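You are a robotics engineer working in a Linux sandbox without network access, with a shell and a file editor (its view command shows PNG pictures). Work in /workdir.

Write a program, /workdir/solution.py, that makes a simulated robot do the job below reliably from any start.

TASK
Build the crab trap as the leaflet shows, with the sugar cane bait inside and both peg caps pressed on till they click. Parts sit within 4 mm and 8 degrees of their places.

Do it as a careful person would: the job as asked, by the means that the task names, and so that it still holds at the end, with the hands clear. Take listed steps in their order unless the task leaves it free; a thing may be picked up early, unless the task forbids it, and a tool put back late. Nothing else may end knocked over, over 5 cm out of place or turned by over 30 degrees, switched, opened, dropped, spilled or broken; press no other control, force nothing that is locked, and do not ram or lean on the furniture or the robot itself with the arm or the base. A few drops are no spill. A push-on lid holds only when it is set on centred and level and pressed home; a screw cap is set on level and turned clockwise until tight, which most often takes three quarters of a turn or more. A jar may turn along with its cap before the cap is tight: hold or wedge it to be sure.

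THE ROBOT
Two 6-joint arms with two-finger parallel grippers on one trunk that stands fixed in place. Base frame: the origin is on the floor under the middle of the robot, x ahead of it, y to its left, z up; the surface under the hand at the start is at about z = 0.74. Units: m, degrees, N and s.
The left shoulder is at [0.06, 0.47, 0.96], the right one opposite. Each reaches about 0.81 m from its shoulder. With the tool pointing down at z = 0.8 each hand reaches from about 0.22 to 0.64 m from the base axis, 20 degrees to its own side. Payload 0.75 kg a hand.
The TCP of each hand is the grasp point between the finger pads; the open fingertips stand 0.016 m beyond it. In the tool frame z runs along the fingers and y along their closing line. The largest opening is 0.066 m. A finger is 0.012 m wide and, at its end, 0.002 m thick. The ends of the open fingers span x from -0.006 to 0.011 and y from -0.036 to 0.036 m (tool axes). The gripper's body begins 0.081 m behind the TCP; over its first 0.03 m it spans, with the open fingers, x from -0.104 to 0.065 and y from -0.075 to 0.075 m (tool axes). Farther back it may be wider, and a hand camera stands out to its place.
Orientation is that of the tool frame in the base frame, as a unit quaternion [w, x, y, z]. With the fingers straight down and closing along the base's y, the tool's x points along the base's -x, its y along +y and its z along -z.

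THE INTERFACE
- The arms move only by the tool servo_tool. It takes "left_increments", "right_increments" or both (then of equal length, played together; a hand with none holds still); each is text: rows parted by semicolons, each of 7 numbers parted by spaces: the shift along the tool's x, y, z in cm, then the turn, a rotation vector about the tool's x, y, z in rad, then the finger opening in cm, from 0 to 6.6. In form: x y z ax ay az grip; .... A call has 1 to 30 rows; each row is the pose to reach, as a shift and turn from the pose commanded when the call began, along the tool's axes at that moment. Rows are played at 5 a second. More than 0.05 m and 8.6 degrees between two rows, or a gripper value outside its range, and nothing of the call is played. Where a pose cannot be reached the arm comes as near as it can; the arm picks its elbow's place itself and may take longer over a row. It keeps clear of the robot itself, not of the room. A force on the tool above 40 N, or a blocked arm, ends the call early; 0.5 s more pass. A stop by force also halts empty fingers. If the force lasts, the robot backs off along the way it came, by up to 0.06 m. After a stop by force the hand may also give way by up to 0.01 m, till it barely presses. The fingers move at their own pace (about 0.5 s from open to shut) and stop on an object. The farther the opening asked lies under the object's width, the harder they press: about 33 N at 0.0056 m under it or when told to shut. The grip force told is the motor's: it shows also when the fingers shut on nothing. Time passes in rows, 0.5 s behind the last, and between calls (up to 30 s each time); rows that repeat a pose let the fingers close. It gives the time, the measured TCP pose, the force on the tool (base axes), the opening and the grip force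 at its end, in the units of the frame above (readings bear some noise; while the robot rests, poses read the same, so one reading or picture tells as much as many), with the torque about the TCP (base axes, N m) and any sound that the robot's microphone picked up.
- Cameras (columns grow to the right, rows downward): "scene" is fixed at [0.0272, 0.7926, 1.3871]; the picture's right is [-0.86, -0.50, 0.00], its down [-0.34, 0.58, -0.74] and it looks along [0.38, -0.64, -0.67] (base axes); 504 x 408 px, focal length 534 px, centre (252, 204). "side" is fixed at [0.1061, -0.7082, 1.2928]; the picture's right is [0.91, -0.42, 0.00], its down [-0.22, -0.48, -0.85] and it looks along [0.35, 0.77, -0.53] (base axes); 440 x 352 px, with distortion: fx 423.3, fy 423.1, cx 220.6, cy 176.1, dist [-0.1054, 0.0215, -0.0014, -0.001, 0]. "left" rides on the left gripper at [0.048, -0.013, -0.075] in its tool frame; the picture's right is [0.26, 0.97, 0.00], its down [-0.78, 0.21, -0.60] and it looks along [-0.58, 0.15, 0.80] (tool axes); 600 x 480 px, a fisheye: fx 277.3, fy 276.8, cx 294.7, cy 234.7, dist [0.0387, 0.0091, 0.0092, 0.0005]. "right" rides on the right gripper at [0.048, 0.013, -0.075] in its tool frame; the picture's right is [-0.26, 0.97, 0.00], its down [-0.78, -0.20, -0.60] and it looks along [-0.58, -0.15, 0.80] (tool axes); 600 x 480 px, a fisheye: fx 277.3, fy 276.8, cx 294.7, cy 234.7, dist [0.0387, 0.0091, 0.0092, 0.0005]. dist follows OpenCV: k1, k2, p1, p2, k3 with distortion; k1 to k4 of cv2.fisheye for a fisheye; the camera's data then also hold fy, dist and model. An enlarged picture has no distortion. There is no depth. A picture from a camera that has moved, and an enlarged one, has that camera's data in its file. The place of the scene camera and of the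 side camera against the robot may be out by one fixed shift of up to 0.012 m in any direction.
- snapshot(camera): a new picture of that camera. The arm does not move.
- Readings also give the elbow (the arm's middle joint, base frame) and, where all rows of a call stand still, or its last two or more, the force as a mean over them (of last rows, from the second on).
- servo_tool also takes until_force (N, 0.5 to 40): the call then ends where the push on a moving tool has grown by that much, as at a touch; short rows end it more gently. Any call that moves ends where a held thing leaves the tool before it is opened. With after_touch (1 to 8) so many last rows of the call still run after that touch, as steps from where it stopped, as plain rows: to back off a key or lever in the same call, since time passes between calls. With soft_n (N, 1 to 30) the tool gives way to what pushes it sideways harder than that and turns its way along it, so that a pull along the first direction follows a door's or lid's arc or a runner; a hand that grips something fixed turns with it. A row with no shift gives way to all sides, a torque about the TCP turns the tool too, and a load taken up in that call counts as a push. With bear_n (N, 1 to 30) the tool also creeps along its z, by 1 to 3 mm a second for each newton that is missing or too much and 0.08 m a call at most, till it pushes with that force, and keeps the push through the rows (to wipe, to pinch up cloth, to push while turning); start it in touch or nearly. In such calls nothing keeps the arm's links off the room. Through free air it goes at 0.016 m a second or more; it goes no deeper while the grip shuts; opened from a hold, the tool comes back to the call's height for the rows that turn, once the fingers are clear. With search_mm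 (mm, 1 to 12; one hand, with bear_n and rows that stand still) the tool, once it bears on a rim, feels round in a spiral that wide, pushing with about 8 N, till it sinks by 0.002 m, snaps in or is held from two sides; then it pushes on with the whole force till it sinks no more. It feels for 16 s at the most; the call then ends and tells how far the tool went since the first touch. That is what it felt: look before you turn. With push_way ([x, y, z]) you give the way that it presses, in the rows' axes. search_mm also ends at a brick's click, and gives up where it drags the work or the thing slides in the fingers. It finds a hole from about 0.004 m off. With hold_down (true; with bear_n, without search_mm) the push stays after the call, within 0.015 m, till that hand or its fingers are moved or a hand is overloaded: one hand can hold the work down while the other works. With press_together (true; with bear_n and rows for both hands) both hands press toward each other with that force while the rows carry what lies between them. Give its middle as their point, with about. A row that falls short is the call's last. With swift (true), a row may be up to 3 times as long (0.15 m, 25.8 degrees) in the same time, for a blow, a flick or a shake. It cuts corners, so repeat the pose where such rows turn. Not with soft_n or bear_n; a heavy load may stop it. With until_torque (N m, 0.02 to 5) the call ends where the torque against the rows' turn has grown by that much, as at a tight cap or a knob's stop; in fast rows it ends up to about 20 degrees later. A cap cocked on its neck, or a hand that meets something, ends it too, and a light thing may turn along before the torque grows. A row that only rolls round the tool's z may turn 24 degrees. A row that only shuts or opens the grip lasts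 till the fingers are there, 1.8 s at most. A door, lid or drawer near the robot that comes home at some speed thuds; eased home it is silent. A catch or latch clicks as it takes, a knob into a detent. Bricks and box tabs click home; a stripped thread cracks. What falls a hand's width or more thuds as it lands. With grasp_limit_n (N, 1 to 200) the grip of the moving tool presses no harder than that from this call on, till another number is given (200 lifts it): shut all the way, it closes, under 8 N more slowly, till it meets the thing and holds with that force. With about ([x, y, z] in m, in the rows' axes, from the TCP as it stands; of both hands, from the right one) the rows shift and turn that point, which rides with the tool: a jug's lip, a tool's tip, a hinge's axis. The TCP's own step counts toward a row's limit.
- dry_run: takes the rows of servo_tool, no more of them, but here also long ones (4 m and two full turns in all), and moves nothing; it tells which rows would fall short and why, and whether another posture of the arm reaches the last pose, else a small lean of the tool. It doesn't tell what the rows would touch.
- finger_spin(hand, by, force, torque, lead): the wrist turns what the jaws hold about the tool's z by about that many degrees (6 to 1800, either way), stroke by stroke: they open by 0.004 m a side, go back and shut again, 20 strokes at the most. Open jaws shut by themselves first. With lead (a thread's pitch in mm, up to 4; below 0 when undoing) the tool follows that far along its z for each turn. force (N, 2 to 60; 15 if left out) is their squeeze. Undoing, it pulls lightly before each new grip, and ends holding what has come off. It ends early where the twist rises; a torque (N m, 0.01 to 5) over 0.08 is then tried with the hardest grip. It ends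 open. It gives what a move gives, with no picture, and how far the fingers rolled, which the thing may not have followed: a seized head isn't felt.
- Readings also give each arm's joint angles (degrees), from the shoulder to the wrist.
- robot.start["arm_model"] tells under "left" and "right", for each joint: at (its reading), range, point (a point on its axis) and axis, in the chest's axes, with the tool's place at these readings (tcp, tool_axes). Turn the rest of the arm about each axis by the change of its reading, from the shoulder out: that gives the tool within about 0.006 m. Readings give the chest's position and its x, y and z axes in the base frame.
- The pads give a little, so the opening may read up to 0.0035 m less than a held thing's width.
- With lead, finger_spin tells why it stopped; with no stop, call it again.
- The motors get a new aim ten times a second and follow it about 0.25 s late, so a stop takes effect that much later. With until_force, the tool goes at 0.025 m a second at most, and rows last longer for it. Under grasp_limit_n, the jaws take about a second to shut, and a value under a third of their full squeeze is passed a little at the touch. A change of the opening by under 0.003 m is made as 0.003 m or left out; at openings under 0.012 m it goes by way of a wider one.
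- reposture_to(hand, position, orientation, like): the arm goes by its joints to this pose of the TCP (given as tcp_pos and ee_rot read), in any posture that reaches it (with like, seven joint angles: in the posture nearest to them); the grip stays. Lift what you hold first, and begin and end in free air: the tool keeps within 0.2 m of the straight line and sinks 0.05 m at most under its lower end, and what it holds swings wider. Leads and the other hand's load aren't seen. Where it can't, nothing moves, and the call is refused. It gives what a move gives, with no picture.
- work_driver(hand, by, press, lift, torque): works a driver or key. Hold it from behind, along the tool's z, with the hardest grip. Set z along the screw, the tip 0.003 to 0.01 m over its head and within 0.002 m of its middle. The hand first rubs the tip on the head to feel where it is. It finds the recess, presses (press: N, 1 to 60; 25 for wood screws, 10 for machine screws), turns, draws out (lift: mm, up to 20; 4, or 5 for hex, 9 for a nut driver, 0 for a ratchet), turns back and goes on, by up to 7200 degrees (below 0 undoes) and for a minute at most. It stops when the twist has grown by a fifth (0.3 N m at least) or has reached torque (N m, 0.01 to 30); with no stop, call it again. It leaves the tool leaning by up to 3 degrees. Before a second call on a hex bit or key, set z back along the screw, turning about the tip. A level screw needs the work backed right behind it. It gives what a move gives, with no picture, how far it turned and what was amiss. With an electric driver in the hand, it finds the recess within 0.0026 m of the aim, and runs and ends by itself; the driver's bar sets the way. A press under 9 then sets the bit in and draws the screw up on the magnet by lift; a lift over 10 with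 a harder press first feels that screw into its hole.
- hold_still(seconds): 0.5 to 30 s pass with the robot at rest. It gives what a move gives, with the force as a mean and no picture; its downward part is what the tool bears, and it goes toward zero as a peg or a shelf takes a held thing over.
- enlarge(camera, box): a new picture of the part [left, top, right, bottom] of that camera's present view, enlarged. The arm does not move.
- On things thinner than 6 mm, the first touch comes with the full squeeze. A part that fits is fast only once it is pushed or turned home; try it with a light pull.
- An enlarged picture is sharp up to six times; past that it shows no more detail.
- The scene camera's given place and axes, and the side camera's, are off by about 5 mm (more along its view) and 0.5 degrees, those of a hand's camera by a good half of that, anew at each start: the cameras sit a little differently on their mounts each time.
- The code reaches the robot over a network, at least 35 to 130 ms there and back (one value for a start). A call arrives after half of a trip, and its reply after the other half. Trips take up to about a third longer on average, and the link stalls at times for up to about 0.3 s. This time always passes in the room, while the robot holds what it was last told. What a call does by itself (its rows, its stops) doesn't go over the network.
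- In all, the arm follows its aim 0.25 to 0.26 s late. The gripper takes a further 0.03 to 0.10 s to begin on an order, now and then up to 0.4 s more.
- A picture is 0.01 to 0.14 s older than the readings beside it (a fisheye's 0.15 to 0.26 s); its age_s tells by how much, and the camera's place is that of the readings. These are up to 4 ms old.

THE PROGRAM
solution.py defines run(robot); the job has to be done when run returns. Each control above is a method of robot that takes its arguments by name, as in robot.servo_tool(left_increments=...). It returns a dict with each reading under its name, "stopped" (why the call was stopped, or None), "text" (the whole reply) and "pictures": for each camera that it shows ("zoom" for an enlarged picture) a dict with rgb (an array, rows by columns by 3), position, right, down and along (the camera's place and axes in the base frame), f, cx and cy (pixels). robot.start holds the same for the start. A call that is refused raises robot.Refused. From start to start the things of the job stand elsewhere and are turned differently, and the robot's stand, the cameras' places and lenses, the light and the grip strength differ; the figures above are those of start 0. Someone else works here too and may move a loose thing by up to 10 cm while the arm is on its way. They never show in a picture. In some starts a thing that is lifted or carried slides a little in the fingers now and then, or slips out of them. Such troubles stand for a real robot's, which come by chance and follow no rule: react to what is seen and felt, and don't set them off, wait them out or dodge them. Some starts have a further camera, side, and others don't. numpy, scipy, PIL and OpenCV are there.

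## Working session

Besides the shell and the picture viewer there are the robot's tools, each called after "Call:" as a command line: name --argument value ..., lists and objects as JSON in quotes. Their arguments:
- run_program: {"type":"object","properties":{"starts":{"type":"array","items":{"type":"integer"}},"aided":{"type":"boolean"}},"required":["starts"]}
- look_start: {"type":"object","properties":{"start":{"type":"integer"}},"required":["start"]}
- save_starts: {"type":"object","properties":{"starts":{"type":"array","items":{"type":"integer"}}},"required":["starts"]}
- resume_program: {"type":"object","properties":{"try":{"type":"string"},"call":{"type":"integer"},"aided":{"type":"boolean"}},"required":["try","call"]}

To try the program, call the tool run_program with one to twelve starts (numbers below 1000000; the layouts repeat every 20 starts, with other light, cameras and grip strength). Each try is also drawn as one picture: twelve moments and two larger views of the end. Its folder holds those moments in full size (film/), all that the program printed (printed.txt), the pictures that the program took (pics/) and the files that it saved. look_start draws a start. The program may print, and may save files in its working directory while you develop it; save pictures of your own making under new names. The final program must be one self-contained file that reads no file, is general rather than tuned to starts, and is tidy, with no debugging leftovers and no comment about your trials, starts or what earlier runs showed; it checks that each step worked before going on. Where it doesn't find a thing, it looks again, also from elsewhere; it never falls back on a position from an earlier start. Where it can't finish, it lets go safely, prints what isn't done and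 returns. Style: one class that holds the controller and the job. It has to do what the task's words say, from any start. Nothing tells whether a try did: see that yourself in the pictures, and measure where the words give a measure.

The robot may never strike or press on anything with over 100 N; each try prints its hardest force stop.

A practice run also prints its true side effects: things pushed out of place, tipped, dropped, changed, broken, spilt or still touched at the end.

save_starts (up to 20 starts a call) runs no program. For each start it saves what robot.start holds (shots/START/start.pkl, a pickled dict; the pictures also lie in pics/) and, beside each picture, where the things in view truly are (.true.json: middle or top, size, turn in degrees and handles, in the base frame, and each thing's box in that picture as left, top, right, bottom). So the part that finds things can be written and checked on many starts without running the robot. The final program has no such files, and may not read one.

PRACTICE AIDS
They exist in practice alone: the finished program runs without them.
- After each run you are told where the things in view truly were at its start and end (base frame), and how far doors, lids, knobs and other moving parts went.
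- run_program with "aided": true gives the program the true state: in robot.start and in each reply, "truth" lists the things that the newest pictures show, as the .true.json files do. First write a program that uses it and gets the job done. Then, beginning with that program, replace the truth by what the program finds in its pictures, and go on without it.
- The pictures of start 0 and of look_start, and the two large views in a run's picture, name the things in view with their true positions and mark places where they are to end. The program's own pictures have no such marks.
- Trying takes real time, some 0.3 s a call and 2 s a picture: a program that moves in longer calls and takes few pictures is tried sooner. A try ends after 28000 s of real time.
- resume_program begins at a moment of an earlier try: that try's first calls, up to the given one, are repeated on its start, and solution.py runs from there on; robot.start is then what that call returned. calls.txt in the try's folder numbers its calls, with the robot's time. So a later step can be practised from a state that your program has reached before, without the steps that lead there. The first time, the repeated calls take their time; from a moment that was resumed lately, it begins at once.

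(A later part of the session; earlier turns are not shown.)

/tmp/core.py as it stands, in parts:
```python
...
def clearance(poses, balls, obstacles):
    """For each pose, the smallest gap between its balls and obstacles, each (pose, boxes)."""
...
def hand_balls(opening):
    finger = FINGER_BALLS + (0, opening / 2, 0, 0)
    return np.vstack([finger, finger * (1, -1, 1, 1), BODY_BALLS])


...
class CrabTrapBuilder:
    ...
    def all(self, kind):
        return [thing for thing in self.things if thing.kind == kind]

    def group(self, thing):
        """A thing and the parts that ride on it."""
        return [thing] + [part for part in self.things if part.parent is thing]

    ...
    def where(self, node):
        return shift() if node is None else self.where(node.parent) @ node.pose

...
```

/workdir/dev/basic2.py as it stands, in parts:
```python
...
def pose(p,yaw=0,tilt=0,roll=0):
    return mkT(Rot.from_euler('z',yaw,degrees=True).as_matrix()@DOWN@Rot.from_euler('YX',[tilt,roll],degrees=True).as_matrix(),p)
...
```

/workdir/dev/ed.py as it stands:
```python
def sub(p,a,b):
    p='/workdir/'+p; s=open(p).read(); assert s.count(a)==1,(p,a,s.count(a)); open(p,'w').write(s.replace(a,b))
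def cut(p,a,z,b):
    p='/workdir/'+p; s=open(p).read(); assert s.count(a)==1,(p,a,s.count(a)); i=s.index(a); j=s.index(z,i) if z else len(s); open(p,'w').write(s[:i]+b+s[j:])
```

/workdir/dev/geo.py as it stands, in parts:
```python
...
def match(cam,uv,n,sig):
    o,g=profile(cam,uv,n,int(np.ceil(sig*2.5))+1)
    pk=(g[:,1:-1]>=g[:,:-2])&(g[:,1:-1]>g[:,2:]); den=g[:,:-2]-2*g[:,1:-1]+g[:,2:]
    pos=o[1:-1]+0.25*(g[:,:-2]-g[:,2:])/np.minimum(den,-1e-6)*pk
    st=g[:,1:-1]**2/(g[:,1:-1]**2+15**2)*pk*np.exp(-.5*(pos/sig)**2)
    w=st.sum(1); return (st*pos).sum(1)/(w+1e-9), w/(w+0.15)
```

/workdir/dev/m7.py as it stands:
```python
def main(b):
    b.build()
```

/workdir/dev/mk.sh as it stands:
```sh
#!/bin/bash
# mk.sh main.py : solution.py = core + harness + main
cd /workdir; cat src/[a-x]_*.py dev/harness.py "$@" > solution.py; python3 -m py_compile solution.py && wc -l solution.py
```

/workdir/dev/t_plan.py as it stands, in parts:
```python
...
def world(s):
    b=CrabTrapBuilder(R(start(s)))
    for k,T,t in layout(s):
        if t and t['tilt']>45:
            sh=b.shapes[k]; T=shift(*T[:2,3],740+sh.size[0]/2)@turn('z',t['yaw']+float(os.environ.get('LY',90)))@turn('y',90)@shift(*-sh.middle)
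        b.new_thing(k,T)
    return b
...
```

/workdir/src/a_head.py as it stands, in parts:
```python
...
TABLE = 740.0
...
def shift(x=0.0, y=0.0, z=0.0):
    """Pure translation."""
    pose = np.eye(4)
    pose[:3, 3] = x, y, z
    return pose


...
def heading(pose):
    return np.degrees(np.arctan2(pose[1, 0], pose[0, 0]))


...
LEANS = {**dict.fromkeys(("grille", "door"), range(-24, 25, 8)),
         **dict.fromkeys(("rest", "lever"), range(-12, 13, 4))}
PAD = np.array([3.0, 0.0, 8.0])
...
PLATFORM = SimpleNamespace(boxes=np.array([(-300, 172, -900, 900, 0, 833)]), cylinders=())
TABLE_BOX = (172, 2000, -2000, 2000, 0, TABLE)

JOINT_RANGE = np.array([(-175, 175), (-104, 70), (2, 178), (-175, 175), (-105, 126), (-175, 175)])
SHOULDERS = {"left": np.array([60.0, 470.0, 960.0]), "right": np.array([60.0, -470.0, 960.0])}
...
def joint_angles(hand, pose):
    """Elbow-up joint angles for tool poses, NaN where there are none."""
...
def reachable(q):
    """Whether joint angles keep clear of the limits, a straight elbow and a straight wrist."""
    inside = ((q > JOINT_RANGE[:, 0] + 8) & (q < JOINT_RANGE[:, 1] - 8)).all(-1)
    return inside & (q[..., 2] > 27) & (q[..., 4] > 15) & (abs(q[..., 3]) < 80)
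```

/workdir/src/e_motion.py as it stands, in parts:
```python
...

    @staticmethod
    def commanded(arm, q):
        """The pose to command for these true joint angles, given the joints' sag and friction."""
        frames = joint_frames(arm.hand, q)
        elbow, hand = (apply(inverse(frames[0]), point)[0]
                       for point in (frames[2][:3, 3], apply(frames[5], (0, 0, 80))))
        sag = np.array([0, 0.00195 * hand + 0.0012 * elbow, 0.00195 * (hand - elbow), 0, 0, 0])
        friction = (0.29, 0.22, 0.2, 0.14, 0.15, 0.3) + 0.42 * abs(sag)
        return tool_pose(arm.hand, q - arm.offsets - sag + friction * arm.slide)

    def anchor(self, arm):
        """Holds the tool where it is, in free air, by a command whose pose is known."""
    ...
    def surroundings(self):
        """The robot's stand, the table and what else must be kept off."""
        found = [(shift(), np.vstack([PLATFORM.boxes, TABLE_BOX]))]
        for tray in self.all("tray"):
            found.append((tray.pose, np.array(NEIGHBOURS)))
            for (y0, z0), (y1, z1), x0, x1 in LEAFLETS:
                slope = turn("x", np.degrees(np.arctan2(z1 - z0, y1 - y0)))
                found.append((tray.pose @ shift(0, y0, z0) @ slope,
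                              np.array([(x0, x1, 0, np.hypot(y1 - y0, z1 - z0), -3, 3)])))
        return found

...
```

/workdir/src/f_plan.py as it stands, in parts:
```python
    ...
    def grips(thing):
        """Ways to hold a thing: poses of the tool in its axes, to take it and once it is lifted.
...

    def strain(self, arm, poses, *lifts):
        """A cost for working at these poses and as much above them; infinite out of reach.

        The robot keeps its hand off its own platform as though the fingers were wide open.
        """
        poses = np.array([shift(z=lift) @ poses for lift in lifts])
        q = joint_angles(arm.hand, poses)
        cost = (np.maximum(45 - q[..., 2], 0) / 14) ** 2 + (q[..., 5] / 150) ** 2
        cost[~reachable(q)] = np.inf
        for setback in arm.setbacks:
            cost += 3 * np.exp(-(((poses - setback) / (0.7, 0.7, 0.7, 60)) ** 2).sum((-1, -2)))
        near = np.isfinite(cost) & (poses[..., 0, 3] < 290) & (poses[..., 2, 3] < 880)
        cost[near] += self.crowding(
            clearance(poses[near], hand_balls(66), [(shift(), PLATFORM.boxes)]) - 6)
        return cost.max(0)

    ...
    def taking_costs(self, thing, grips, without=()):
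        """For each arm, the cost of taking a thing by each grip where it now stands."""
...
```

```bash
cd /workdir; python3 - <<'E'
import sys; sys.path.insert(0,'dev')
from ed import *
sub('src/a_head.py','TABLE_BOX = (172, 2000, -2000, 2000, 0, TABLE)\n','''TABLE_BOX = (172, 2000, -2000, 2000, 0, TABLE)
PLATFORM_GUARD = (0, 7, 0, 0, 0, 7)  # The arms keep this far off the robot by themselves.
''')
sub('src/e_motion.py','np.vstack([PLATFORM.boxes, TABLE_BOX])','np.vstack([PLATFORM.boxes + PLATFORM_GUARD, TABLE_BOX])')
cut('src/f_plan.py','    def strain(','    @staticmethod\n    def crowding','''    @staticmethod
    def strain(arm, poses, *lifts):
        """A cost for working at these poses and as much above them; infinite out of reach."""
        poses = np.array([shift(z=lift) @ poses for lift in lifts])
        q = joint_angles(arm.hand, poses)
        cost = (np.maximum(45 - q[..., 2], 0) / 14) ** 2 + (q[..., 5] / 150) ** 2
        for setback in arm.setbacks:
            cost += 3 * np.exp(-(((poses - setback) / (0.7, 0.7, 0.7, 60)) ** 2).sum((-1, -2)))
        return np.where(reachable(q), cost, np.inf).max(0)

''')
E
python3 dev/t_plan.py 3 4 13 9 | cut -c1-230; cat > /tmp/t2.py <<'E'
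import sys; sys.path.insert(0,'/workdir/dev')
from t_plan import *
for s,k in ((3,'lever'),(4,'rest'),(13,'rest'),(13,'bait'),(13,'cap'),(9,'bait')):
  b=world(s)
  for t in b.all(k):
    g=b.grips(t); c=b.taking_costs(t,g); a,i=np.unravel_index(c.argmin(),c.shape); T=t.pose@g.taking[i]
    print(s,k,t.pose[:3,3].round(),round(heading(t.pose)),'n',np.isfinite(c).sum(),'best %.1f'%c.min(),a,'z',T[:3,2].round(2),'x',T[:3,0].round(2),clearance(T[None],hand_balls(g.width+18),[(shift(),PLATFORM.boxes)]))
E
python3 /tmp/t2.py
```

```text
3 9s baL1 D(l12 329,15,7) boR2B boR2B grR1 roL2 caL3 caL4 D(l6 341,63,-33) doR5 reL2 leL9 stL2
4 6s baL1 D(l16 324,7,5) boR2B boR2B grR2 roL2 caL4 caL4 doR7 reL9 leL2 stL2
13 6s baL2 D(l9 322,-20,-6) boR2A boR2B grR2 roL2 caL4 caL4 doR5 reL9 leL2 stL3
9 7s baL2 ASIDE(cap r 266,-2>260,-108 w21 c4) D(l11 334,26,121) boR2A boR3B grR1 roL2 caR3 caL5 doR6 reL2 leL2 stL3
3 lever [220. 514. 740.] 86 n 0 best inf 0 z [-0.1   0.72 -0.69] x [-0.2  -0.7  -0.69] [-19.97]
4 rest [211. 404. 740.] -47 n 2 best 8.5 0 z [-0.27 -0.01 -0.96] x [-0.65  0.74  0.17] [9.57]
13 rest [207. 240. 740.] 146 n 14 best 8.5 0 z [-0.41  0.42 -0.81] x [ 0.72 -0.39 -0.57] [12.03]
13 bait [214. 408. 740.] 57 n 23 best 1.1 0 z [ 0.  0. -1.] x [-1.    0.05  0.  ] [15.08]
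13 cap [229. 126. 740.] 161 n 32 best 2.1 0 z [ 0.  0. -1.] x [ 1.   -0.07  0.  ] [19.31]
13 cap [224. 172. 740.] 98 n 25 best 2.5 0 z [-0.24 -0.1  -0.97] x [ 0.89  0.38 -0.26] [20.53]
9 bait [270. 137. 740.] -51 n 6 best 1.6 0 z [ 0.24 -0.09 -0.97] x [-0.9   0.35 -0.26] [14.85]
```

```bash
cd /workdir; sed -i 's/("rest", "lever"), range(-12, 13, 4))/("rest", "lever"), range(-20, 21, 4))/' src/a_head.py; sed -i "s/  b=world(s)$/  b=world(s); b.things=[t for t in b.things if t.kind==k or t.kind not in STEPS[:STEPS.index(k)]]/" /tmp/t2.py; python3 /tmp/t2.py; python3 dev/smoke.py 0 2>&1 | tail -3; dev/mk.sh dev/m7.py
```

```text
3 lever [220. 514. 740.] 86 n 4 best 9.3 0 z [-0.21  0.01 -0.98] x [-0.07 -1.    0.  ] [11.34]
4 rest [211. 404. 740.] -47 n 16 best 8.5 0 z [-0.27 -0.01 -0.96] x [-0.65  0.74  0.17] [9.57]
13 rest [207. 240. 740.] 146 n 25 best 8.5 0 z [-0.41  0.42 -0.81] x [ 0.72 -0.39 -0.57] [12.03]
13 bait [214. 408. 740.] 57 n 23 best 1.1 0 z [ 0.  0. -1.] x [-1.    0.05  0.  ] [15.08]
13 cap [229. 126. 740.] 161 n 32 best 2.1 0 z [ 0.  0. -1.] x [ 1.   -0.07  0.  ] [19.31]
13 cap [224. 172. 740.] 98 n 25 best 2.5 0 z [-0.24 -0.1  -0.97] x [ 0.89  0.38 -0.26] [20.53]
9 bait [270. 137. 740.] -51 n 6 best 1.6 0 z [ 0.24 -0.09 -0.97] x [-0.9   0.35 -0.26] [14.85]



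2251 solution.py
```

Call:
run_program --starts '[63,73,64,65,66,67,69,70,71,72,74,75]' --aided true

```text
start 63: the program ran to its end; ended at 654 s after 420 calls; force stops 0; side effects: none; picture: runs/024_start63/film.png
truly, at the start (base frame, m): trap frame middle [0.377, 0.099, 0.806], turned -81.0 degrees; sugar cane bait middle [0.275, 0.531, 0.76], turned 87.0 degrees; side board middle [0.338, -0.185, 0.785], turned -90.0 degrees; side board middle [0.4, -0.185, 0.785], turned -90.0 degrees; wire grille middle [0.462, -0.127, 0.785], turned 0.0 degrees; trap roof middle [0.44, 0.373, 0.753], turned -90.0 degrees; drop door middle [0.462, -0.243, 0.818], turned 0.0 degrees; lever rest middle [0.309, 0.278, 0.779], turned 69.0 degrees; trap lever middle [0.22, 0.514, 0.746], turned 86.0 degrees; trigger stick middle [0.28, 0.327, 0.807], turned -90.0 degrees; peg cap middle [0.422, 0.54, 0.75], turned -176.0 degrees; peg cap middle [0.233, 0.173, 0.75], turned 64.0 degrees; crab trap leaflet middle [0.619, 0.307, 0.873], turned -90.0 degrees; hummingbird feeder leaflet middle [0.621, -0.117, 0.873], turned 90.0 degrees
truly, at the end (base frame, m): trap frame middle [0.336, 0.053, 0.806], turned -26.0 degrees; sugar cane bait middle [0.28, 0.081, 0.776], turned -31.0 degrees; side board middle [0.316, 0.011, 0.793], turned 154.0 degrees; side board middle [0.357, 0.095, 0.793], turned -25.0 degrees; wire grille middle [0.235, 0.101, 0.793], turned -25.0 degrees; trap roof middle [0.325, 0.058, 0.844], turned -26.0 degrees; drop door middle [0.437, 0.005, 0.826], turned -25.0 degrees; lever rest middle [0.337, 0.052, 0.868], turned 154.0 degrees; trap lever middle [0.22, 0.514, 0.746], turned 86.0 degrees; trigger stick middle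 [0.28, 0.327, 0.807], turned -90.0 degrees; peg cap middle [0.215, 0.059, 0.851], turned 11.0 degrees; peg cap middle [0.256, 0.144, 0.851], turned 143.0 degrees; mainsail middle [0.516, -0.577, 0.851], turned 90.0 degrees; brass thumb nut middle [0.297, 0.6, 0.757], turned -90.0 degrees; brass thumb nut middle [0.35, 0.6, 0.757], turned -90.0 degrees; brass thumb nut middle [0.403, 0.6, 0.757], turned -90.0 degrees

start 73: the program ran to its end; ended at 445 s after 294 calls; force stops 1, the hardest at 55 N; side effects: wtrap fork is still touched; picture: runs/024_start73/film.png
truly, at the start (base frame, m): trap frame middle [0.382, 0.04, 0.806], turned 58.0 degrees; sugar cane bait middle [0.214, 0.408, 0.76], turned 57.0 degrees; side board middle [0.338, -0.235, 0.785], turned -90.0 degrees; side board middle [0.4, -0.235, 0.785], turned -90.0 degrees; wire grille middle [0.462, -0.177, 0.785], turned 0.0 degrees; trap roof middle [0.44, 0.323, 0.753], turned -90.0 degrees; drop door middle [0.462, -0.293, 0.818], turned 0.0 degrees; lever rest middle [0.207, 0.24, 0.771], turned 146.0 degrees; trap lever middle [0.336, 0.319, 0.764], turned -90.0 degrees; trigger stick middle [0.28, 0.277, 0.807], turned -90.0 degrees; peg cap middle [0.229, 0.126, 0.75], turned 161.0 degrees; peg cap middle [0.225, 0.172, 0.75], turned 98.0 degrees; crab trap leaflet middle [0.619, 0.257, 0.873], turned -90.0 degrees; hummingbird feeder leaflet middle [0.621, -0.167, 0.873], turned 90.0 degrees; brass thumb nut middle [0.403, 0.55, 0.757], turned -90.0 degrees; brass thumb nut middle [0.35, 0.55, 0.757], turned -90.0 degrees
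truly, at the end (base frame, m): trap frame middle [0.301, 0.124, 0.818], turned -69.0 degrees; sugar cane bait middle [0.276, 0.182, 0.791], turned -68.0 degrees; side board middle [0.257, 0.107, 0.811], turned 111.0 degrees; side board middle [0.344, 0.141, 0.8], turned -69.0 degrees; wire grille middle [0.26, 0.228, 0.81], turned -69.0 degrees; trap roof middle [0.3, 0.136, 0.856], turned -69.0 degrees; drop door middle [0.462, -0.293, 0.818], turned 0.0 degrees; lever rest middle [0.198, 0.237, 0.772], turned 145.0 degrees; trap lever middle [0.341, 0.324, 0.764], turned -84.0 degrees; trigger stick middle [0.28, 0.277, 0.807], turned -90.0 degrees; peg cap middle [0.23, 0.129, 0.75], turned 160.0 degrees; peg cap middle [0.223, 0.211, 0.873], turned 114.0 degrees; mainsail middle [0.516, -0.627, 0.851], turned 90.0 degrees; crab trap leaflet middle [0.619, 0.257, 0.873], turned -90.0 degrees; brass thumb nut middle [0.297, 0.55, 0.757], turned -90.0 degrees; brass thumb nut middle [0.35, 0.55, 0.757], turned -90.0 degrees

start 64: the program ran to its end; ended at 830 s after 589 calls; force stops 0; side effects: none; picture: runs/024_start64/film.png
truly, at the start (base frame, m): trap frame middle [0.432, 0.103, 0.806], turned -83.0 degrees; sugar cane bait middle [0.318, 0.135, 0.76], turned 58.0 degrees; side board middle [0.338, -0.185, 0.785], turned -90.0 degrees; side board middle [0.4, -0.185, 0.785], turned -90.0 degrees; wire grille middle [0.462, -0.127, 0.785], turned 0.0 degrees; trap roof middle [0.44, 0.373, 0.753], turned -90.0 degrees; drop door middle [0.462, -0.243, 0.818], turned 0.0 degrees; lever rest middle [0.211, 0.404, 0.771], turned -47.0 degrees; trap lever middle [0.336, 0.369, 0.764], turned -90.0 degrees; trigger stick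 middle [0.28, 0.327, 0.807], turned -90.0 degrees; peg cap middle [0.243, 0.282, 0.75], turned 7.0 degrees; peg cap middle [0.228, 0.188, 0.75], turned 57.0 degrees; hummingbird feeder leaflet middle [0.621, -0.117, 0.873], turned 90.0 degrees; crab trap leaflet middle [0.619, 0.307, 0.873], turned -90.0 degrees
truly, at the end (base frame, m): trap frame middle [0.32, 0.024, 0.806], turned 5.0 degrees; sugar cane bait middle [0.258, 0.019, 0.776], turned 146.0 degrees; side board middle [0.324, -0.023, 0.793], turned -175.0 degrees; side board middle [0.315, 0.071, 0.793], turned 5.0 degrees; wire grille middle [0.209, 0.015, 0.793], turned 5.0 degrees; trap roof middle [0.307, 0.025, 0.844], turned 6.0 degrees; drop door middle [0.433, 0.034, 0.826], turned 5.0 degrees; lever rest middle [0.211, 0.404, 0.771], turned -47.0 degrees; trap lever middle [0.336, 0.369, 0.764], turned -90.0 degrees; trigger stick middle [0.28, 0.327, 0.807], turned -90.0 degrees; peg cap middle [0.205, 0.061, 0.851], turned 142.0 degrees; peg cap middle [0.213, -0.032, 0.851], turned 147.0 degrees; mainsail middle [0.516, -0.577, 0.851], turned 90.0 degrees; brass thumb nut middle [0.297, 0.6, 0.757], turned -90.0 degrees; brass thumb nut middle [0.35, 0.6, 0.757], turned -90.0 degrees; brass thumb nut middle [0.403, 0.6, 0.757], turned -90.0 degrees

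start 65: the program ran to its end; ended at 531 s after 407 calls; force stops 0; side effects: none; picture: runs/024_start65/film.png
truly, at the start (base frame, m): trap frame middle [0.411, -0.012, 0.806], turned -28.0 degrees; sugar cane bait middle [0.26, 0.29, 0.76], turned -106.0 degrees; side board middle [0.388, -0.285, 0.785], turned -90.0 degrees; side board middle [0.45, -0.285, 0.785], turned -90.0 degrees; wire grille middle [0.512, -0.227, 0.785], turned 0.0 degrees; trap roof middle [0.49, 0.273, 0.753], turned -90.0 degrees; drop door middle [0.512, -0.343, 0.818], turned 0.0 degrees; lever rest middle [0.254, 0.379, 0.771], turned 10.0 degrees; trap lever middle [0.386, 0.269, 0.764], turned -90.0 degrees; trigger stick middle [0.33, 0.227, 0.807], turned -90.0 degrees; peg cap middle [0.319, 0.436, 0.75], turned 27.0 degrees; peg cap middle [0.512, 0.126, 0.75], turned 89.0 degrees; hummingbird feeder leaflet middle [0.671, -0.217, 0.873], turned 90.0 degrees; crab trap leaflet middle [0.669, 0.207, 0.873], turned -90.0 degrees
truly, at the end (base frame, m): trap frame middle [0.337, -0.023, 0.806], turned -68.0 degrees; sugar cane bait middle [0.313, 0.035, 0.776], turned -167.0 degrees; side board middle [0.294, -0.041, 0.793], turned -68.0 degrees; side board middle [0.381, -0.004, 0.793], turned 112.0 degrees; wire grille middle [0.295, 0.081, 0.793], turned 112.0 degrees; trap roof middle [0.333, -0.01, 0.844], turned -67.0 degrees; drop door middle [0.38, -0.127, 0.826], turned -68.0 degrees; lever rest middle [0.338, -0.022, 0.868], turned -68.0 degrees; trap lever middle [0.349, -0.051, 0.888], turned -68.0 degrees; trigger stick middle [0.314, 0.035, 0.855], turned -158.0 degrees; peg cap middle [0.251, 0.063, 0.851], turned -89.0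 degrees; peg cap middle [0.338, 0.098, 0.851], turned 74.0 degrees; brass thumb nut middle [0.347, 0.5, 0.757], turned -90.0 degrees; brass thumb nut middle [0.4, 0.5, 0.757], turned -90.0 degrees; cover batten middle [0.422, 0.572, 0.763], turned 0.0 degrees; brass thumb nut middle [0.453, 0.5, 0.757], turned -90.0 degrees

start 66: the program ran to its end; ended at 899 s after 758 calls; force stops 0; side effects: none; picture: runs/024_start66/film.png
truly, at the start (base frame, m): trap frame middle [0.509, 0.132, 0.806], turned -95.0 degrees; sugar cane bait middle [0.358, 0.235, 0.76], turned -106.0 degrees; side board middle [0.438, -0.135, 0.785], turned -90.0 degrees; side board middle [0.5, -0.135, 0.785], turned -90.0 degrees; wire grille middle [0.562, -0.077, 0.785], turned 0.0 degrees; trap roof middle [0.532, 0.492, 0.753], turned 96.0 degrees; drop door middle [0.562, -0.193, 0.818], turned 0.0 degrees; lever rest middle [0.327, 0.472, 0.771], turned -169.0 degrees; trap lever middle [0.436, 0.419, 0.764], turned -90.0 degrees; trigger stick middle [0.38, 0.377, 0.807], turned -90.0 degrees; peg cap middle [0.319, 0.284, 0.75], turned -57.0 degrees; peg cap middle [0.356, 0.582, 0.75], turned 40.0 degrees
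truly, at the end (base frame, m): trap frame middle [0.324, -0.089, 0.806], turned -88.0 degrees; sugar cane bait middle [0.322, -0.026, 0.776], turned -153.0 degrees; side board middle [0.277, -0.09, 0.793], turned -88.0 degrees; side board middle [0.371, -0.087, 0.793], turned 92.0 degrees; wire grille middle [0.32, 0.023, 0.793], turned -88.0 degrees; trap roof middle [0.323, -0.076, 0.844], turned -88.0 degrees; drop door middle [0.327, -0.201, 0.826], turned -88.0 degrees; lever rest middle [0.324, -0.09, 0.868], turned -88.0 degrees; trap lever middle [0.324, -0.12, 0.888], turned -88.0 degrees; trigger stick middle [0.323, -0.028, 0.855], turned -126.0 degrees; peg cap middle [0.273, 0.021, 0.851], turned -67.0 degrees; peg cap middle [0.367, 0.024, 0.851], turned -19.0 degrees; mainsail middle [0.617, -0.527, 0.851], turned 90.0 degrees; brass thumb nut middle [0.397, 0.65, 0.757], turned -90.0 degrees; brass thumb nut middle [0.45, 0.65, 0.757], turned -90.0 degrees; brass thumb nut middle [0.503, 0.65, 0.757], turned -90.0 degrees

start 67: the program ran to its end; ended at 553 s after 396 calls; force stops 0; side effects: none; picture: runs/024_start67/film.png
truly, at the start (base frame, m): trap frame middle [0.423, -0.009, 0.806], turned -80.0 degrees; sugar cane bait middle [0.3, 0.006, 0.76], turned -57.0 degrees; side board middle [0.388, -0.285, 0.785], turned -90.0 degrees; side board middle [0.45, -0.285, 0.785], turned -90.0 degrees; wire grille middle [0.512, -0.227, 0.785], turned 0.0 degrees; trap roof middle [0.493, 0.315, 0.753], turned -91.0 degrees; drop door middle [0.512, -0.343, 0.818], turned 0.0 degrees; lever rest middle [0.271, 0.123, 0.771], turned -154.0 degrees; trap lever middle [0.386, 0.269, 0.764], turned -90.0 degrees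; trigger stick middle [0.33, 0.227, 0.807], turned -90.0 degrees; peg cap middle [0.27, 0.229, 0.75], turned 74.0 degrees; peg cap middle [0.278, 0.271, 0.75], turned 163.0 degrees; crab trap leaflet middle [0.669, 0.207, 0.873], turned -90.0 degrees; hummingbird feeder leaflet middle [0.671, -0.217, 0.873], turned 90.0 degrees; mainsail middle [0.566, -0.677, 0.851], turned 90.0 degrees
truly, at the end (base frame, m): trap frame middle [0.293, -0.059, 0.806], turned -94.0 degrees; sugar cane bait middle [0.298, 0.004, 0.776], turned -55.0 degrees; side board middle [0.247, -0.055, 0.793], turned -94.0 degrees; side board middle [0.341, -0.061, 0.793], turned 86.0 degrees; wire grille middle [0.301, 0.053, 0.793], turned 86.0 degrees; trap roof middle [0.293, -0.046, 0.844], turned -94.0 degrees; drop door middle [0.286, -0.171, 0.826], turned -94.0 degrees; lever rest middle [0.293, -0.059, 0.868], turned -94.0 degrees; trap lever middle [0.29, -0.09, 0.888], turned -94.0 degrees; trigger stick middle [0.296, 0.002, 0.855], turned -173.0 degrees; peg cap middle [0.348, 0.049, 0.851], turned 154.0 degrees; peg cap middle [0.254, 0.056, 0.851], turned 78.0 degrees; brass thumb nut middle [0.347, 0.5, 0.757], turned -90.0 degrees; brass thumb nut middle [0.4, 0.5, 0.757], turned -90.0 degrees; cover batten middle [0.422, 0.572, 0.763], turned 0.0 degrees; brass thumb nut middle [0.453, 0.5, 0.757], turned -90.0 degrees

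start 69: the program ran to its end; ended at 575 s after 419 calls; force stops 0; side effects: none; picture: runs/024_start69/film.png
truly, at the start (base frame, m): trap frame middle [0.43, 0.098, 0.806], turned 177.0 degrees; sugar cane bait middle [0.27, 0.137, 0.76], turned -51.0 degrees; side board middle [0.388, -0.235, 0.785], turned -90.0 degrees; side board middle [0.45, -0.235, 0.785], turned -90.0 degrees; wire grille middle [0.512, -0.177, 0.785], turned 0.0 degrees; trap roof middle [0.49, 0.323, 0.753], turned -90.0 degrees; drop door middle [0.512, -0.293, 0.818], turned 0.0 degrees; lever rest middle [0.259, 0.257, 0.771], turned -80.0 degrees; trap lever middle [0.386, 0.319, 0.764], turned -90.0 degrees; trigger stick middle [0.33, 0.277, 0.807], turned -90.0 degrees; peg cap middle [0.273, 0.418, 0.75], turned 158.0 degrees; peg cap middle [0.266, -0.002, 0.75], turned -33.0 degrees; crab trap leaflet middle [0.669, 0.257, 0.873], turned -90.0 degrees; hummingbird feeder leaflet middle [0.671, -0.167, 0.873], turned 90.0 degrees
truly, at the end (base frame, m): trap frame middle [0.342, 0.043, 0.806], turned 123.0 degrees; sugar cane bait middle [0.376, -0.009, 0.776], turned -115.0 degrees; side board middle [0.303, 0.017, 0.793], turned -57.0 degrees; side board middle [0.382, 0.069, 0.793], turned 123.0 degrees; wire grille middle [0.403, -0.051, 0.793], turned -57.0 degrees; trap roof middle [0.349, 0.032, 0.844], turned 123.0 degrees; drop door middle [0.282, 0.137, 0.826], turned -57.0 degrees; lever rest middle [0.342, 0.043, 0.868], turned -57.0 degrees; trap lever middle [0.324, 0.07, 0.888], turned 123.0 degrees; trigger stick middle [0.376, -0.009, 0.855], turned -139.0 degrees; peg cap middle [0.443, -0.025, 0.852], turned 56.0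 degrees; peg cap middle [0.364, -0.077, 0.851], turned -25.0 degrees; brass thumb nut middle [0.347, 0.55, 0.757], turned -90.0 degrees; brass thumb nut middle [0.4, 0.55, 0.757], turned -90.0 degrees; mainsail middle [0.567, -0.627, 0.851], turned 90.0 degrees; brass thumb nut middle [0.453, 0.55, 0.757], turned -90.0 degrees

start 70: the program ran to its end; ended at 606 s after 466 calls; force stops 0; side effects: none; picture: runs/024_start70/film.png
truly, at the start (base frame, m): trap frame middle [0.365, -0.082, 0.806], turned -6.0 degrees; sugar cane bait middle [0.459, 0.046, 0.76], turned 165.0 degrees; side board middle [0.338, -0.335, 0.785], turned -90.0 degrees; side board middle [0.4, -0.335, 0.785], turned -90.0 degrees; wire grille middle [0.462, -0.277, 0.785], turned 0.0 degrees; trap roof middle [0.441, 0.196, 0.753], turned -90.0 degrees; drop door middle [0.462, -0.393, 0.818], turned 0.0 degrees; lever rest middle [0.25, 0.085, 0.771], turned 4.0 degrees; trap lever middle [0.337, 0.221, 0.764], turned -90.0 degrees; trigger stick middle [0.28, 0.177, 0.807], turned -90.0 degrees; peg cap middle [0.345, 0.023, 0.75], turned -111.0 degrees; peg cap middle [0.213, 0.298, 0.75], turned -28.0 degrees; hummingbird feeder leaflet middle [0.621, -0.267, 0.873], turned 90.0 degrees; crab trap leaflet middle [0.619, 0.157, 0.873], turned -90.0 degrees; mainsail middle [0.517, -0.727, 0.851], turned 90.0 degrees; foresail middle [0.644, -0.705, 0.837], turned 90.0 degrees
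truly, at the end (base frame, m): trap frame middle [0.336, -0.072, 0.806], turned -37.0 degrees; sugar cane bait middle [0.287, -0.035, 0.776], turned 105.0 degrees; side board middle [0.364, -0.034, 0.793], turned -37.0 degrees; side board middle [0.309, -0.11, 0.793], turned 143.0 degrees; wire grille middle [0.247, -0.003, 0.793], turned -37.0 degrees; trap roof middle [0.326, -0.064, 0.844], turned -37.0 degrees; drop door middle [0.426, -0.14, 0.826], turned -37.0 degrees; lever rest middle [0.336, -0.072, 0.868], turned 143.0 degrees; trap lever middle [0.361, -0.091, 0.888], turned -37.0 degrees; trigger stick middle [0.287, -0.035, 0.855], turned -12.0 degrees; peg cap middle [0.275, 0.033, 0.851], turned -58.0 degrees; peg cap middle [0.219, -0.042, 0.851], turned 54.0 degrees; brass thumb nut middle [0.297, 0.45, 0.757], turned -90.0 degrees; brass thumb nut middle [0.35, 0.45, 0.757], turned -90.0 degrees; cover batten middle [0.372, 0.522, 0.763], turned 0.0 degrees; brass thumb nut middle [0.403, 0.45, 0.757], turned -90.0 degrees

start 71: the program ran to its end; ended at 587 s after 429 calls; force stops 0; side effects: none; picture: runs/024_start71/film.png
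truly, at the start (base frame, m): trap frame middle [0.315, 0.061, 0.806], turned 80.0 degrees; sugar cane bait middle [0.232, 0.308, 0.76], turned 156.0 degrees; side board middle [0.338, -0.235, 0.785], turned -90.0 degrees; side board middle [0.4, -0.235, 0.785], turned -90.0 degrees; wire grille middle [0.462, -0.177, 0.785], turned 0.0 degrees; trap roof middle [0.44, 0.323, 0.753], turned -90.0 degrees; drop door middle [0.462, -0.293, 0.818], turned 0.0 degrees; lever rest middle [0.342, 0.456, 0.771], turned -168.0 degrees; trap lever middle [0.336, 0.319, 0.764], turned -90.0 degrees; trigger stick middle [0.28, 0.277, 0.807], turned -90.0 degrees; peg cap middle [0.225, 0.361, 0.75], turned -69.0 degrees; peg cap middle [0.457, 0.134, 0.75], turned 33.0 degrees; crab trap leaflet middle [0.619, 0.257, 0.873], turned -90.0 degrees; hummingbird feeder leaflet middle [0.621, -0.167, 0.873], turned 90.0 degrees; brass thumb nut middle [0.403, 0.55, 0.757], turned -90.0 degrees; brass thumb nut middle [0.35, 0.55, 0.757], turned -90.0 degrees
truly, at the end (base frame, m): trap frame middle [0.341, -0.011, 0.806], turned -13.0 degrees; sugar cane bait middle [0.28, 0.004, 0.776], turned 13.0 degrees; side board middle [0.33, -0.057, 0.793], turned -13.0 degrees; side board middle [0.351, 0.035, 0.793], turned -14.0 degrees; wire grille middle [0.231, 0.015, 0.793], turned -13.0 degrees; trap roof middle [0.328, -0.009, 0.844], turned -14.0 degrees; drop door middle [0.45, -0.037, 0.826], turned -13.0 degrees; lever rest middle [0.341, -0.012, 0.868], turned 167.0 degrees; trap lever middle [0.37, -0.019, 0.888], turned -13.0 degrees; trigger stick middle [0.28, 0.004, 0.855], turned -20.0 degrees; peg cap middle [0.221, -0.03, 0.851], turned 146.0 degrees; peg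 cap middle [0.243, 0.061, 0.851], turned -6.0 degrees; mainsail middle [0.516, -0.627, 0.851], turned 90.0 degrees; brass thumb nut middle [0.297, 0.55, 0.757], turned -90.0 degrees; brass thumb nut middle [0.35, 0.55, 0.757], turned -90.0 degrees; brass thumb nut middle [0.403, 0.55, 0.757], turned -90.0 degrees

start 72: the program ran to its end; ended at 837 s after 673 calls; force stops 0; side effects: none; picture: runs/024_start72/film.png
truly, at the start (base frame, m): trap frame middle [0.334, 0.083, 0.806], turned 0.0 degrees; sugar cane bait middle [0.323, -0.034, 0.76], turned -26.0 degrees; side board middle [0.338, -0.235, 0.785], turned -90.0 degrees; side board middle [0.4, -0.235, 0.785], turned -90.0 degrees; wire grille middle [0.462, -0.177, 0.785], turned 0.0 degrees; trap roof middle [0.44, 0.323, 0.753], turned -90.0 degrees; drop door middle [0.462, -0.293, 0.818], turned 0.0 degrees; lever rest middle [0.313, 0.409, 0.779], turned 151.0 degrees; trap lever middle [0.312, 0.479, 0.746], turned -180.0 degrees; trigger stick middle [0.28, 0.277, 0.807], turned -90.0 degrees; peg cap middle [0.227, 0.183, 0.75], turned -165.0 degrees; peg cap middle [0.317, 0.319, 0.758], turned -124.0 degrees; hummingbird feeder leaflet middle [0.621, -0.167, 0.873], turned 90.0 degrees; crab trap leaflet middle [0.619, 0.257, 0.873], turned -90.0 degrees
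truly, at the end (base frame, m): trap frame middle [0.317, 0.019, 0.806], turned -12.0 degrees; sugar cane bait middle [0.255, 0.032, 0.776], turned 12.0 degrees; side board middle [0.307, -0.027, 0.793], turned -12.0 degrees; side board middle [0.327, 0.065, 0.793], turned -12.0 degrees; wire grille middle [0.208, 0.043, 0.793], turned -12.0 degrees; trap roof middle [0.304, 0.021, 0.844], turned -12.0 degrees; drop door middle [0.426, -0.005, 0.826], turned -12.0 degrees; lever rest middle [0.317, 0.017, 0.868], turned -13.0 degrees; trap lever middle [0.346, 0.011, 0.893], turned -13.0 degrees; trigger stick middle [0.256, 0.032, 0.856], turned -152.0 degrees; peg cap middle [0.217, 0.089, 0.851], turned -96.0 degrees; peg cap middle [0.197, -0.003, 0.851], turned -120.0 degrees; brass thumb nut middle [0.297, 0.55, 0.757], turned -90.0 degrees; mainsail middle [0.516, -0.627, 0.851], turned 90.0 degrees; brass thumb nut middle [0.35, 0.55, 0.757], turned -90.0 degrees; brass thumb nut middle [0.403, 0.55, 0.757], turned -90.0 degrees

start 74: the program ran to its end; ended at 575 s after 401 calls; force stops 0; side effects: none; picture: runs/024_start74/film.png
truly, at the start (base frame, m): trap frame middle [0.437, -0.006, 0.806], turned -89.0 degrees; sugar cane bait middle [0.319, 0.101, 0.76], turned 95.0 degrees; side board middle [0.388, -0.285, 0.785], turned -90.0 degrees; side board middle [0.45, -0.285, 0.785], turned -90.0 degrees; wire grille middle [0.512, -0.227, 0.785], turned 0.0 degrees; trap roof middle [0.49, 0.313, 0.753], turned -88.0 degrees; drop door middle [0.512, -0.343, 0.818], turned 0.0 degrees; lever rest middle [0.262, 0.128, 0.771], turned -24.0 degrees; trap lever middle [0.386, 0.269, 0.764], turned -90.0 degrees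; trigger stick middle [0.33, 0.227, 0.807], turned -90.0 degrees; peg cap middle [0.313, 0.424, 0.75], turned 100.0 degrees; peg cap middle [0.334, -0.087, 0.75], turned 178.0 degrees; crab trap leaflet middle [0.669, 0.207, 0.873], turned -90.0 degrees; hummingbird feeder leaflet middle [0.671, -0.217, 0.873], turned 90.0 degrees
truly, at the end (base frame, m): trap frame middle [0.346, 0.006, 0.806], turned 3.0 degrees; sugar cane bait middle [0.283, 0.002, 0.776], turned 90.0 degrees; side board middle [0.349, -0.041, 0.793], turned -177.0 degrees; side board middle [0.343, 0.053, 0.793], turned 3.0 degrees; wire grille middle [0.234, -0.001, 0.793], turned 3.0 degrees; trap roof middle [0.333, 0.004, 0.844], turned 3.0 degrees; drop door middle [0.458, 0.012, 0.826], turned 3.0 degrees; lever rest middle [0.347, 0.005, 0.868], turned 4.0 degrees; trap lever middle [0.378, 0.006, 0.888], turned 3.0 degrees; trigger stick middle [0.286, 0.001, 0.855], turned -90.0 degrees; peg cap middle [0.237, -0.048, 0.851], turned 42.0 degrees; peg cap middle [0.231, 0.046, 0.851], turned 159.0 degrees; brass thumb nut middle [0.347, 0.5, 0.757], turned -90.0 degrees; brass thumb nut middle [0.4, 0.5, 0.757], turned -90.0 degrees; cover batten middle [0.422, 0.572, 0.763], turned 0.0 degrees; brass thumb nut middle [0.453, 0.5, 0.757], turned -90.0 degrees

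start 75: the program ran to its end; ended at 754 s after 574 calls; force stops 1, the hardest at 40 N; side effects: none; picture: runs/024_start75/film.png
truly, at the start (base frame, m): trap frame middle [0.511, 0.092, 0.806], turned 163.0 degrees; sugar cane bait middle [0.521, 0.247, 0.76], turned 48.0 degrees; side board middle [0.488, -0.135, 0.785], turned -90.0 degrees; side board middle [0.55, -0.135, 0.785], turned -90.0 degrees; wire grille middle [0.612, -0.077, 0.785], turned 0.0 degrees; trap roof middle [0.587, 0.409, 0.753], turned -89.0 degrees; drop door middle [0.612, -0.193, 0.818], turned 0.0 degrees; lever rest middle [0.38, 0.543, 0.771], turned -70.0 degrees; trap lever middle [0.486, 0.419, 0.764], turned -90.0 degrees; trigger stick middle [0.43, 0.377, 0.807], turned -90.0 degrees; peg cap middle [0.625, 0.555, 0.75], turned 21.0 degrees; peg cap middle [0.377, 0.49, 0.75], turned -29.0 degrees
truly, at the end (base frame, m): trap frame middle [0.384, -0.073, 0.806], turned -87.0 degrees; sugar cane bait middle [0.38, -0.011, 0.776], turned 123.0 degrees; side board middle [0.337, -0.076, 0.793], turned -86.0 degrees; side board middle [0.431, -0.07, 0.793], turned -87.0 degrees; wire grille middle [0.378, 0.038, 0.793], turned -87.0 degrees; trap roof middle [0.384, -0.06, 0.844], turned -86.0 degrees; drop door middle [0.39, -0.186, 0.826], turned -87.0 degrees; lever rest middle [0.384, -0.074, 0.868], turned -87.0 degrees; trap lever middle [0.386, -0.104, 0.888], turned -87.0 degrees; trigger stick middle [0.38, -0.012, 0.855], turned -174.0 degrees; peg cap middle [0.424, 0.041, 0.851], turned 0.0 degrees; peg cap middle [0.33, 0.036, 0.851], turned -126.0 degrees; brass thumb nut middle [0.447, 0.65, 0.757], turned -90.0 degrees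; mainsail middle [0.667, -0.527, 0.851], turned 90.0 degrees; brass thumb nut middle [0.5, 0.65, 0.757], turned -90.0 degrees
```

```bash
cd /workdir; cat > dev/s.sh <<'E'
#!/bin/bash
# s.sh RUN START : short log on few lines
python3 /workdir/dev/sum.py $1 $2 | grep -v 'dragged\|SURVEY\|FOUND\|CPU\|   \[[0-9]*\] ! servo_tool  stopped' | python3 -c "
import sys,re
out=[]
for l in sys.stdin:
    l=l.strip()
    m=re.match(r'\[(\d+)\] REVIEW (\w+) \[(.*?)\]',l)
    if m:
        v=[abs(float(x)) for x in m.group(3).split()]
        if max(v[:3])<10 and max(v[3:])<.3: continue
    l=re.sub(r'ROUTE (\d+) .*',r'R\1',l); l=re.sub(r'the commanded pose.*','',l)
    if l.startswith('=='): out.append('\n')
    out.append(l[:${3:-130}]+' |')
print(' '.join(out))
"
E
chmod +x dev/s.sh; for s in 63 73 64 72; do dev/s.sh 024 $s; done
```

```text
 == 024_start63 | 13 bait l1 r8 ok | [41] R12 | 63 board r2 r5 r7 ok | 104 board r2 r7 r6 ok | 146 grille r1 {150 trap 144 0.49/1.0/0!!} r7 r5 ok | 185 roof l2 r6 ok | 213 cap l3 r6 snap p6 ok | 240 cap l4 took [0.8 0.4 -1.3 0 -0.1 3.9] r7 p6 snap p12 ok | [271] R6 | [287] R9 | [303] R4 | [315] R1 | 315 door r5 r5 ok | 344 rest l2 r7 ok | 371 lever l9 | [374] TROUBLE the left arm was stopped: row 1 (row 1: the arm would meet the robot's body; short by 0.003 m and 0.0 degrees) | 376 lever l11 | [380] TROUBLE the left arm was stopped: row 2 (row 2: the arm would meet the robot's body; short by 0.008 m and 0.0 degrees) | [382] ASIDE lever left [438.5 390.1] 17.72 | [386] TROUBLE the left arm was stopped: row 3 (row 3: the arm would meet the robot's body; short by 0.01 m and 0.0 degrees) | [388] ASIDE lever left [438.6 390.1] 18.20 | [392] TROUBLE the left arm was stopped: row 2 (row 2: the arm would meet the robot's body; short by 0.007 m and 0.0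 degrees) | [394] ASIDE lever left [438.8 390] 20.66 | [398] TROUBLE the left arm was stopped: row 3 (row 3: the arm would meet the robot's body; short by 0.005 m and 0.0 degrees) | [400] ASIDE lever left [438.9 390] 21.00 | [404] TROUBLE the left arm was stopped: row 2 (row 2: the arm would meet the robot's body; short by 0.006 m and 0.0 degrees) | [406] ASIDE lever left [439 389.9] 23.62 | [410] TROUBLE the left arm was stopped: row 3 (row 3: the arm would meet the robot's body; short by 0.009 m and 0.0 degrees) | [412] ASIDE lever left [439.1 389.9] 23.81 | [416] TROUBLE the left arm was stopped: row 2 (row 2: the arm would meet the robot's body; short by 0.007 m and 0.0 degrees) | Stopped, because the left arm was stopped: row 2 (row 2: the arm would meet the robot's body; short by 0.007 m and 0.0 degrees). N |

 == 024_start73 | 22 bait l1 | [26] TROUBLE the left arm was stopped: row 5 (row 5: the arm would meet the robot's body; short by 0.006 m and 0.0 degrees) | 28 bait l3 | [32] TROUBLE the left arm was stopped: row 6 (row 6: the arm would meet the robot's body; short by 0.005 m and 0.0 degrees) | 34 bait l4 r7 ok | [63] R9 | [74] R10 | [85] R9 | [101] R4 | [117] R1 | 117 board r2 r6 r7 ok | 157 board r2 r6 r7 ok | 198 grille r1 r7 r7 ok | 237 roof l2 r5 ok | 263 cap l4 took [-0.5 0.3 -0.2 0.1 -0.1 8.7] r7 p6 p12 p18 p24 p30 snap p36 | Stopped, because row 1 steps farther than a row can; nothing moved. Not fitted: cap, cap, door, rest, lever, stick. |

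 == 024_start64 | 24 bait l2 took [-0.8 0.4 -0.1 0 -0.1 4] r6 r18 r18 | [88] TROUBLE the bait does not go home | [93] REVIEW frame [0.3 0.2 0 0 0 3.1] 0.90 | [96] TROUBLE the left arm was stopped: row 2 (row 2: joint 6 at its end (1 is at the shoulder); short by 0.005 m and 3.0 degrees) | [105] TROUBLE the left arm was stopped: row 2 (row 2: joint 6 at its end (1 is at the shoulder); short by 0.005 m and 3.0 degrees) | [106] TROUBLE the left arm was stopped: row 2 (row 2: joint 6 at its end (1 is at the shoulder); short by 0.005 m and 3.0 degrees) | 115 bait l1 r8 ok | [143] R15 | [145] REVIEW board [5.2 23.8 0 0 0 0] 0.99 | 166 board r2 r6 r6 r7 ok | 218 board r3 r5 r5 ok | 253 grille r1 r7 r7 ok | 293 roof l2 r6 r6 r6 r7 | [354] TROUBLE the roof does not go in | r6 r5 r7 r7 | [417] TROUBLE the roof does not go in | r5 slid[-1.5 0.5 23.6] ok | 443 cap l4 {449 trap 74 0.57/1.0/3} took [0 -1.1 -0.7 0.1 -0.1 10.6] r7 p6 snap p12 ok | 477 cap l4 {481 trap 53 0.59/0.6/8} r7 p6 snap p12 ok | 505 door r7 r7 ok | 539 rest l4 | [543] TROUBLE the left arm was stopped: row 5 (row 5: the arm would meet the robot's body; short by 0.006 m and 0.0 degrees) | 545 rest l5 | [549] TROUBLE the left arm was stopped: row 4 (row 4: the arm would meet the robot's body; short by 0.006 m and 0.0 degrees) | 551 rest l6 | [555] TROUBLE the left arm was stopped: row 5 (row 5: the arm would meet the robot's body; short by 0.006 m and 0.0 degrees) | 557 rest l8 | [561] TROUBLE the left arm was stopped: row 4 (row 4: the arm would meet the robot's body; short by 0.007 m and 0.0 degrees) | 563 rest l9 | [567] TROUBLE the left arm was stopped: row 6 (row 6: the arm would meet the robot's body; short by 0.009 m and 0.0 degrees) | 569 rest l11 | [573] TROUBLE the left arm was stopped: row 4 (row 4: the arm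 would meet the robot's body; short by 0.006 m and 0.0 degrees) | [575] ASIDE rest left [248.6 -117.3] 18.30 | [579] TROUBLE the left arm was stopped: row 5 (row 5: the arm would meet the robot's body; short by 0.004 m and 0.0 degrees) | [581] ASIDE rest left [248.6 -117.4] 18.51 | [585] TROUBLE the left arm was stopped: row 5 (row 5: the arm would meet the robot's body; short by 0.008 m and 0.0 degrees) | Stopped, because the left arm was stopped: row 5 (row 5: the arm would meet the robot's body; short by 0.008 m and 0.0 degrees). N |

 == 024_start72 | [15] REVIEW rest [1.4 1 0 0 0 -3.1] 1.06 | 15 bait l1 took [-0.4 0 0.4 0.2 0 -3.5] r7 ok | [41] R8 | 59 board r2 r8 r7 ok | 100 board r2 r4 r6 ok | [141] R3 | {146 trap 712 0.57/0.5/2} | [154] R1 | 154 grille r2 {159 trap 94 0.59/0.7/1} r7 r6 ok | 193 roof l2 r7 r6 r7 r7 | [259] TROUBLE the roof does not go in | {264 trap 605 0.40/0.9/3!!} {269 trap 34 0.58/1.0/1} r6 slid[-0.6 -0.2 13.8] ok | 285 cap l4 {287 trap 155 0.53/1.0/3} r7 snap p6 slid[3.1 -0.1 2.6] ok | 313 cap l5 {323 trap 479 0.59/0.6/2} r8 {335 trap 494 0.57/0.5/1} p6 snap p12 {340 trap 512 0.56/0.7/4} slid[-6.1 0.4 2.6] ok | 344 door r5 r5 ok | 374 rest l1 r7 ok | 401 lever l3 r16 r16 r16 r15 | [508] TROUBLE the lever does not go in | r9 r15 r16 r16 | [588] TROUBLE the lever does not go home | r16 r6 {634 trap 746 0.53/1.0/47!!} slid[0.1 -0.5 -33.1] ok(False, True) [0.1 -2.7 0 0.2 -5.2 0.1] err [0.6 0.4 4.5] | 634 stick l1 {638 trap 89 0.46/1.0/1!!} r7 r7 ok | The crab trap is built. |
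```

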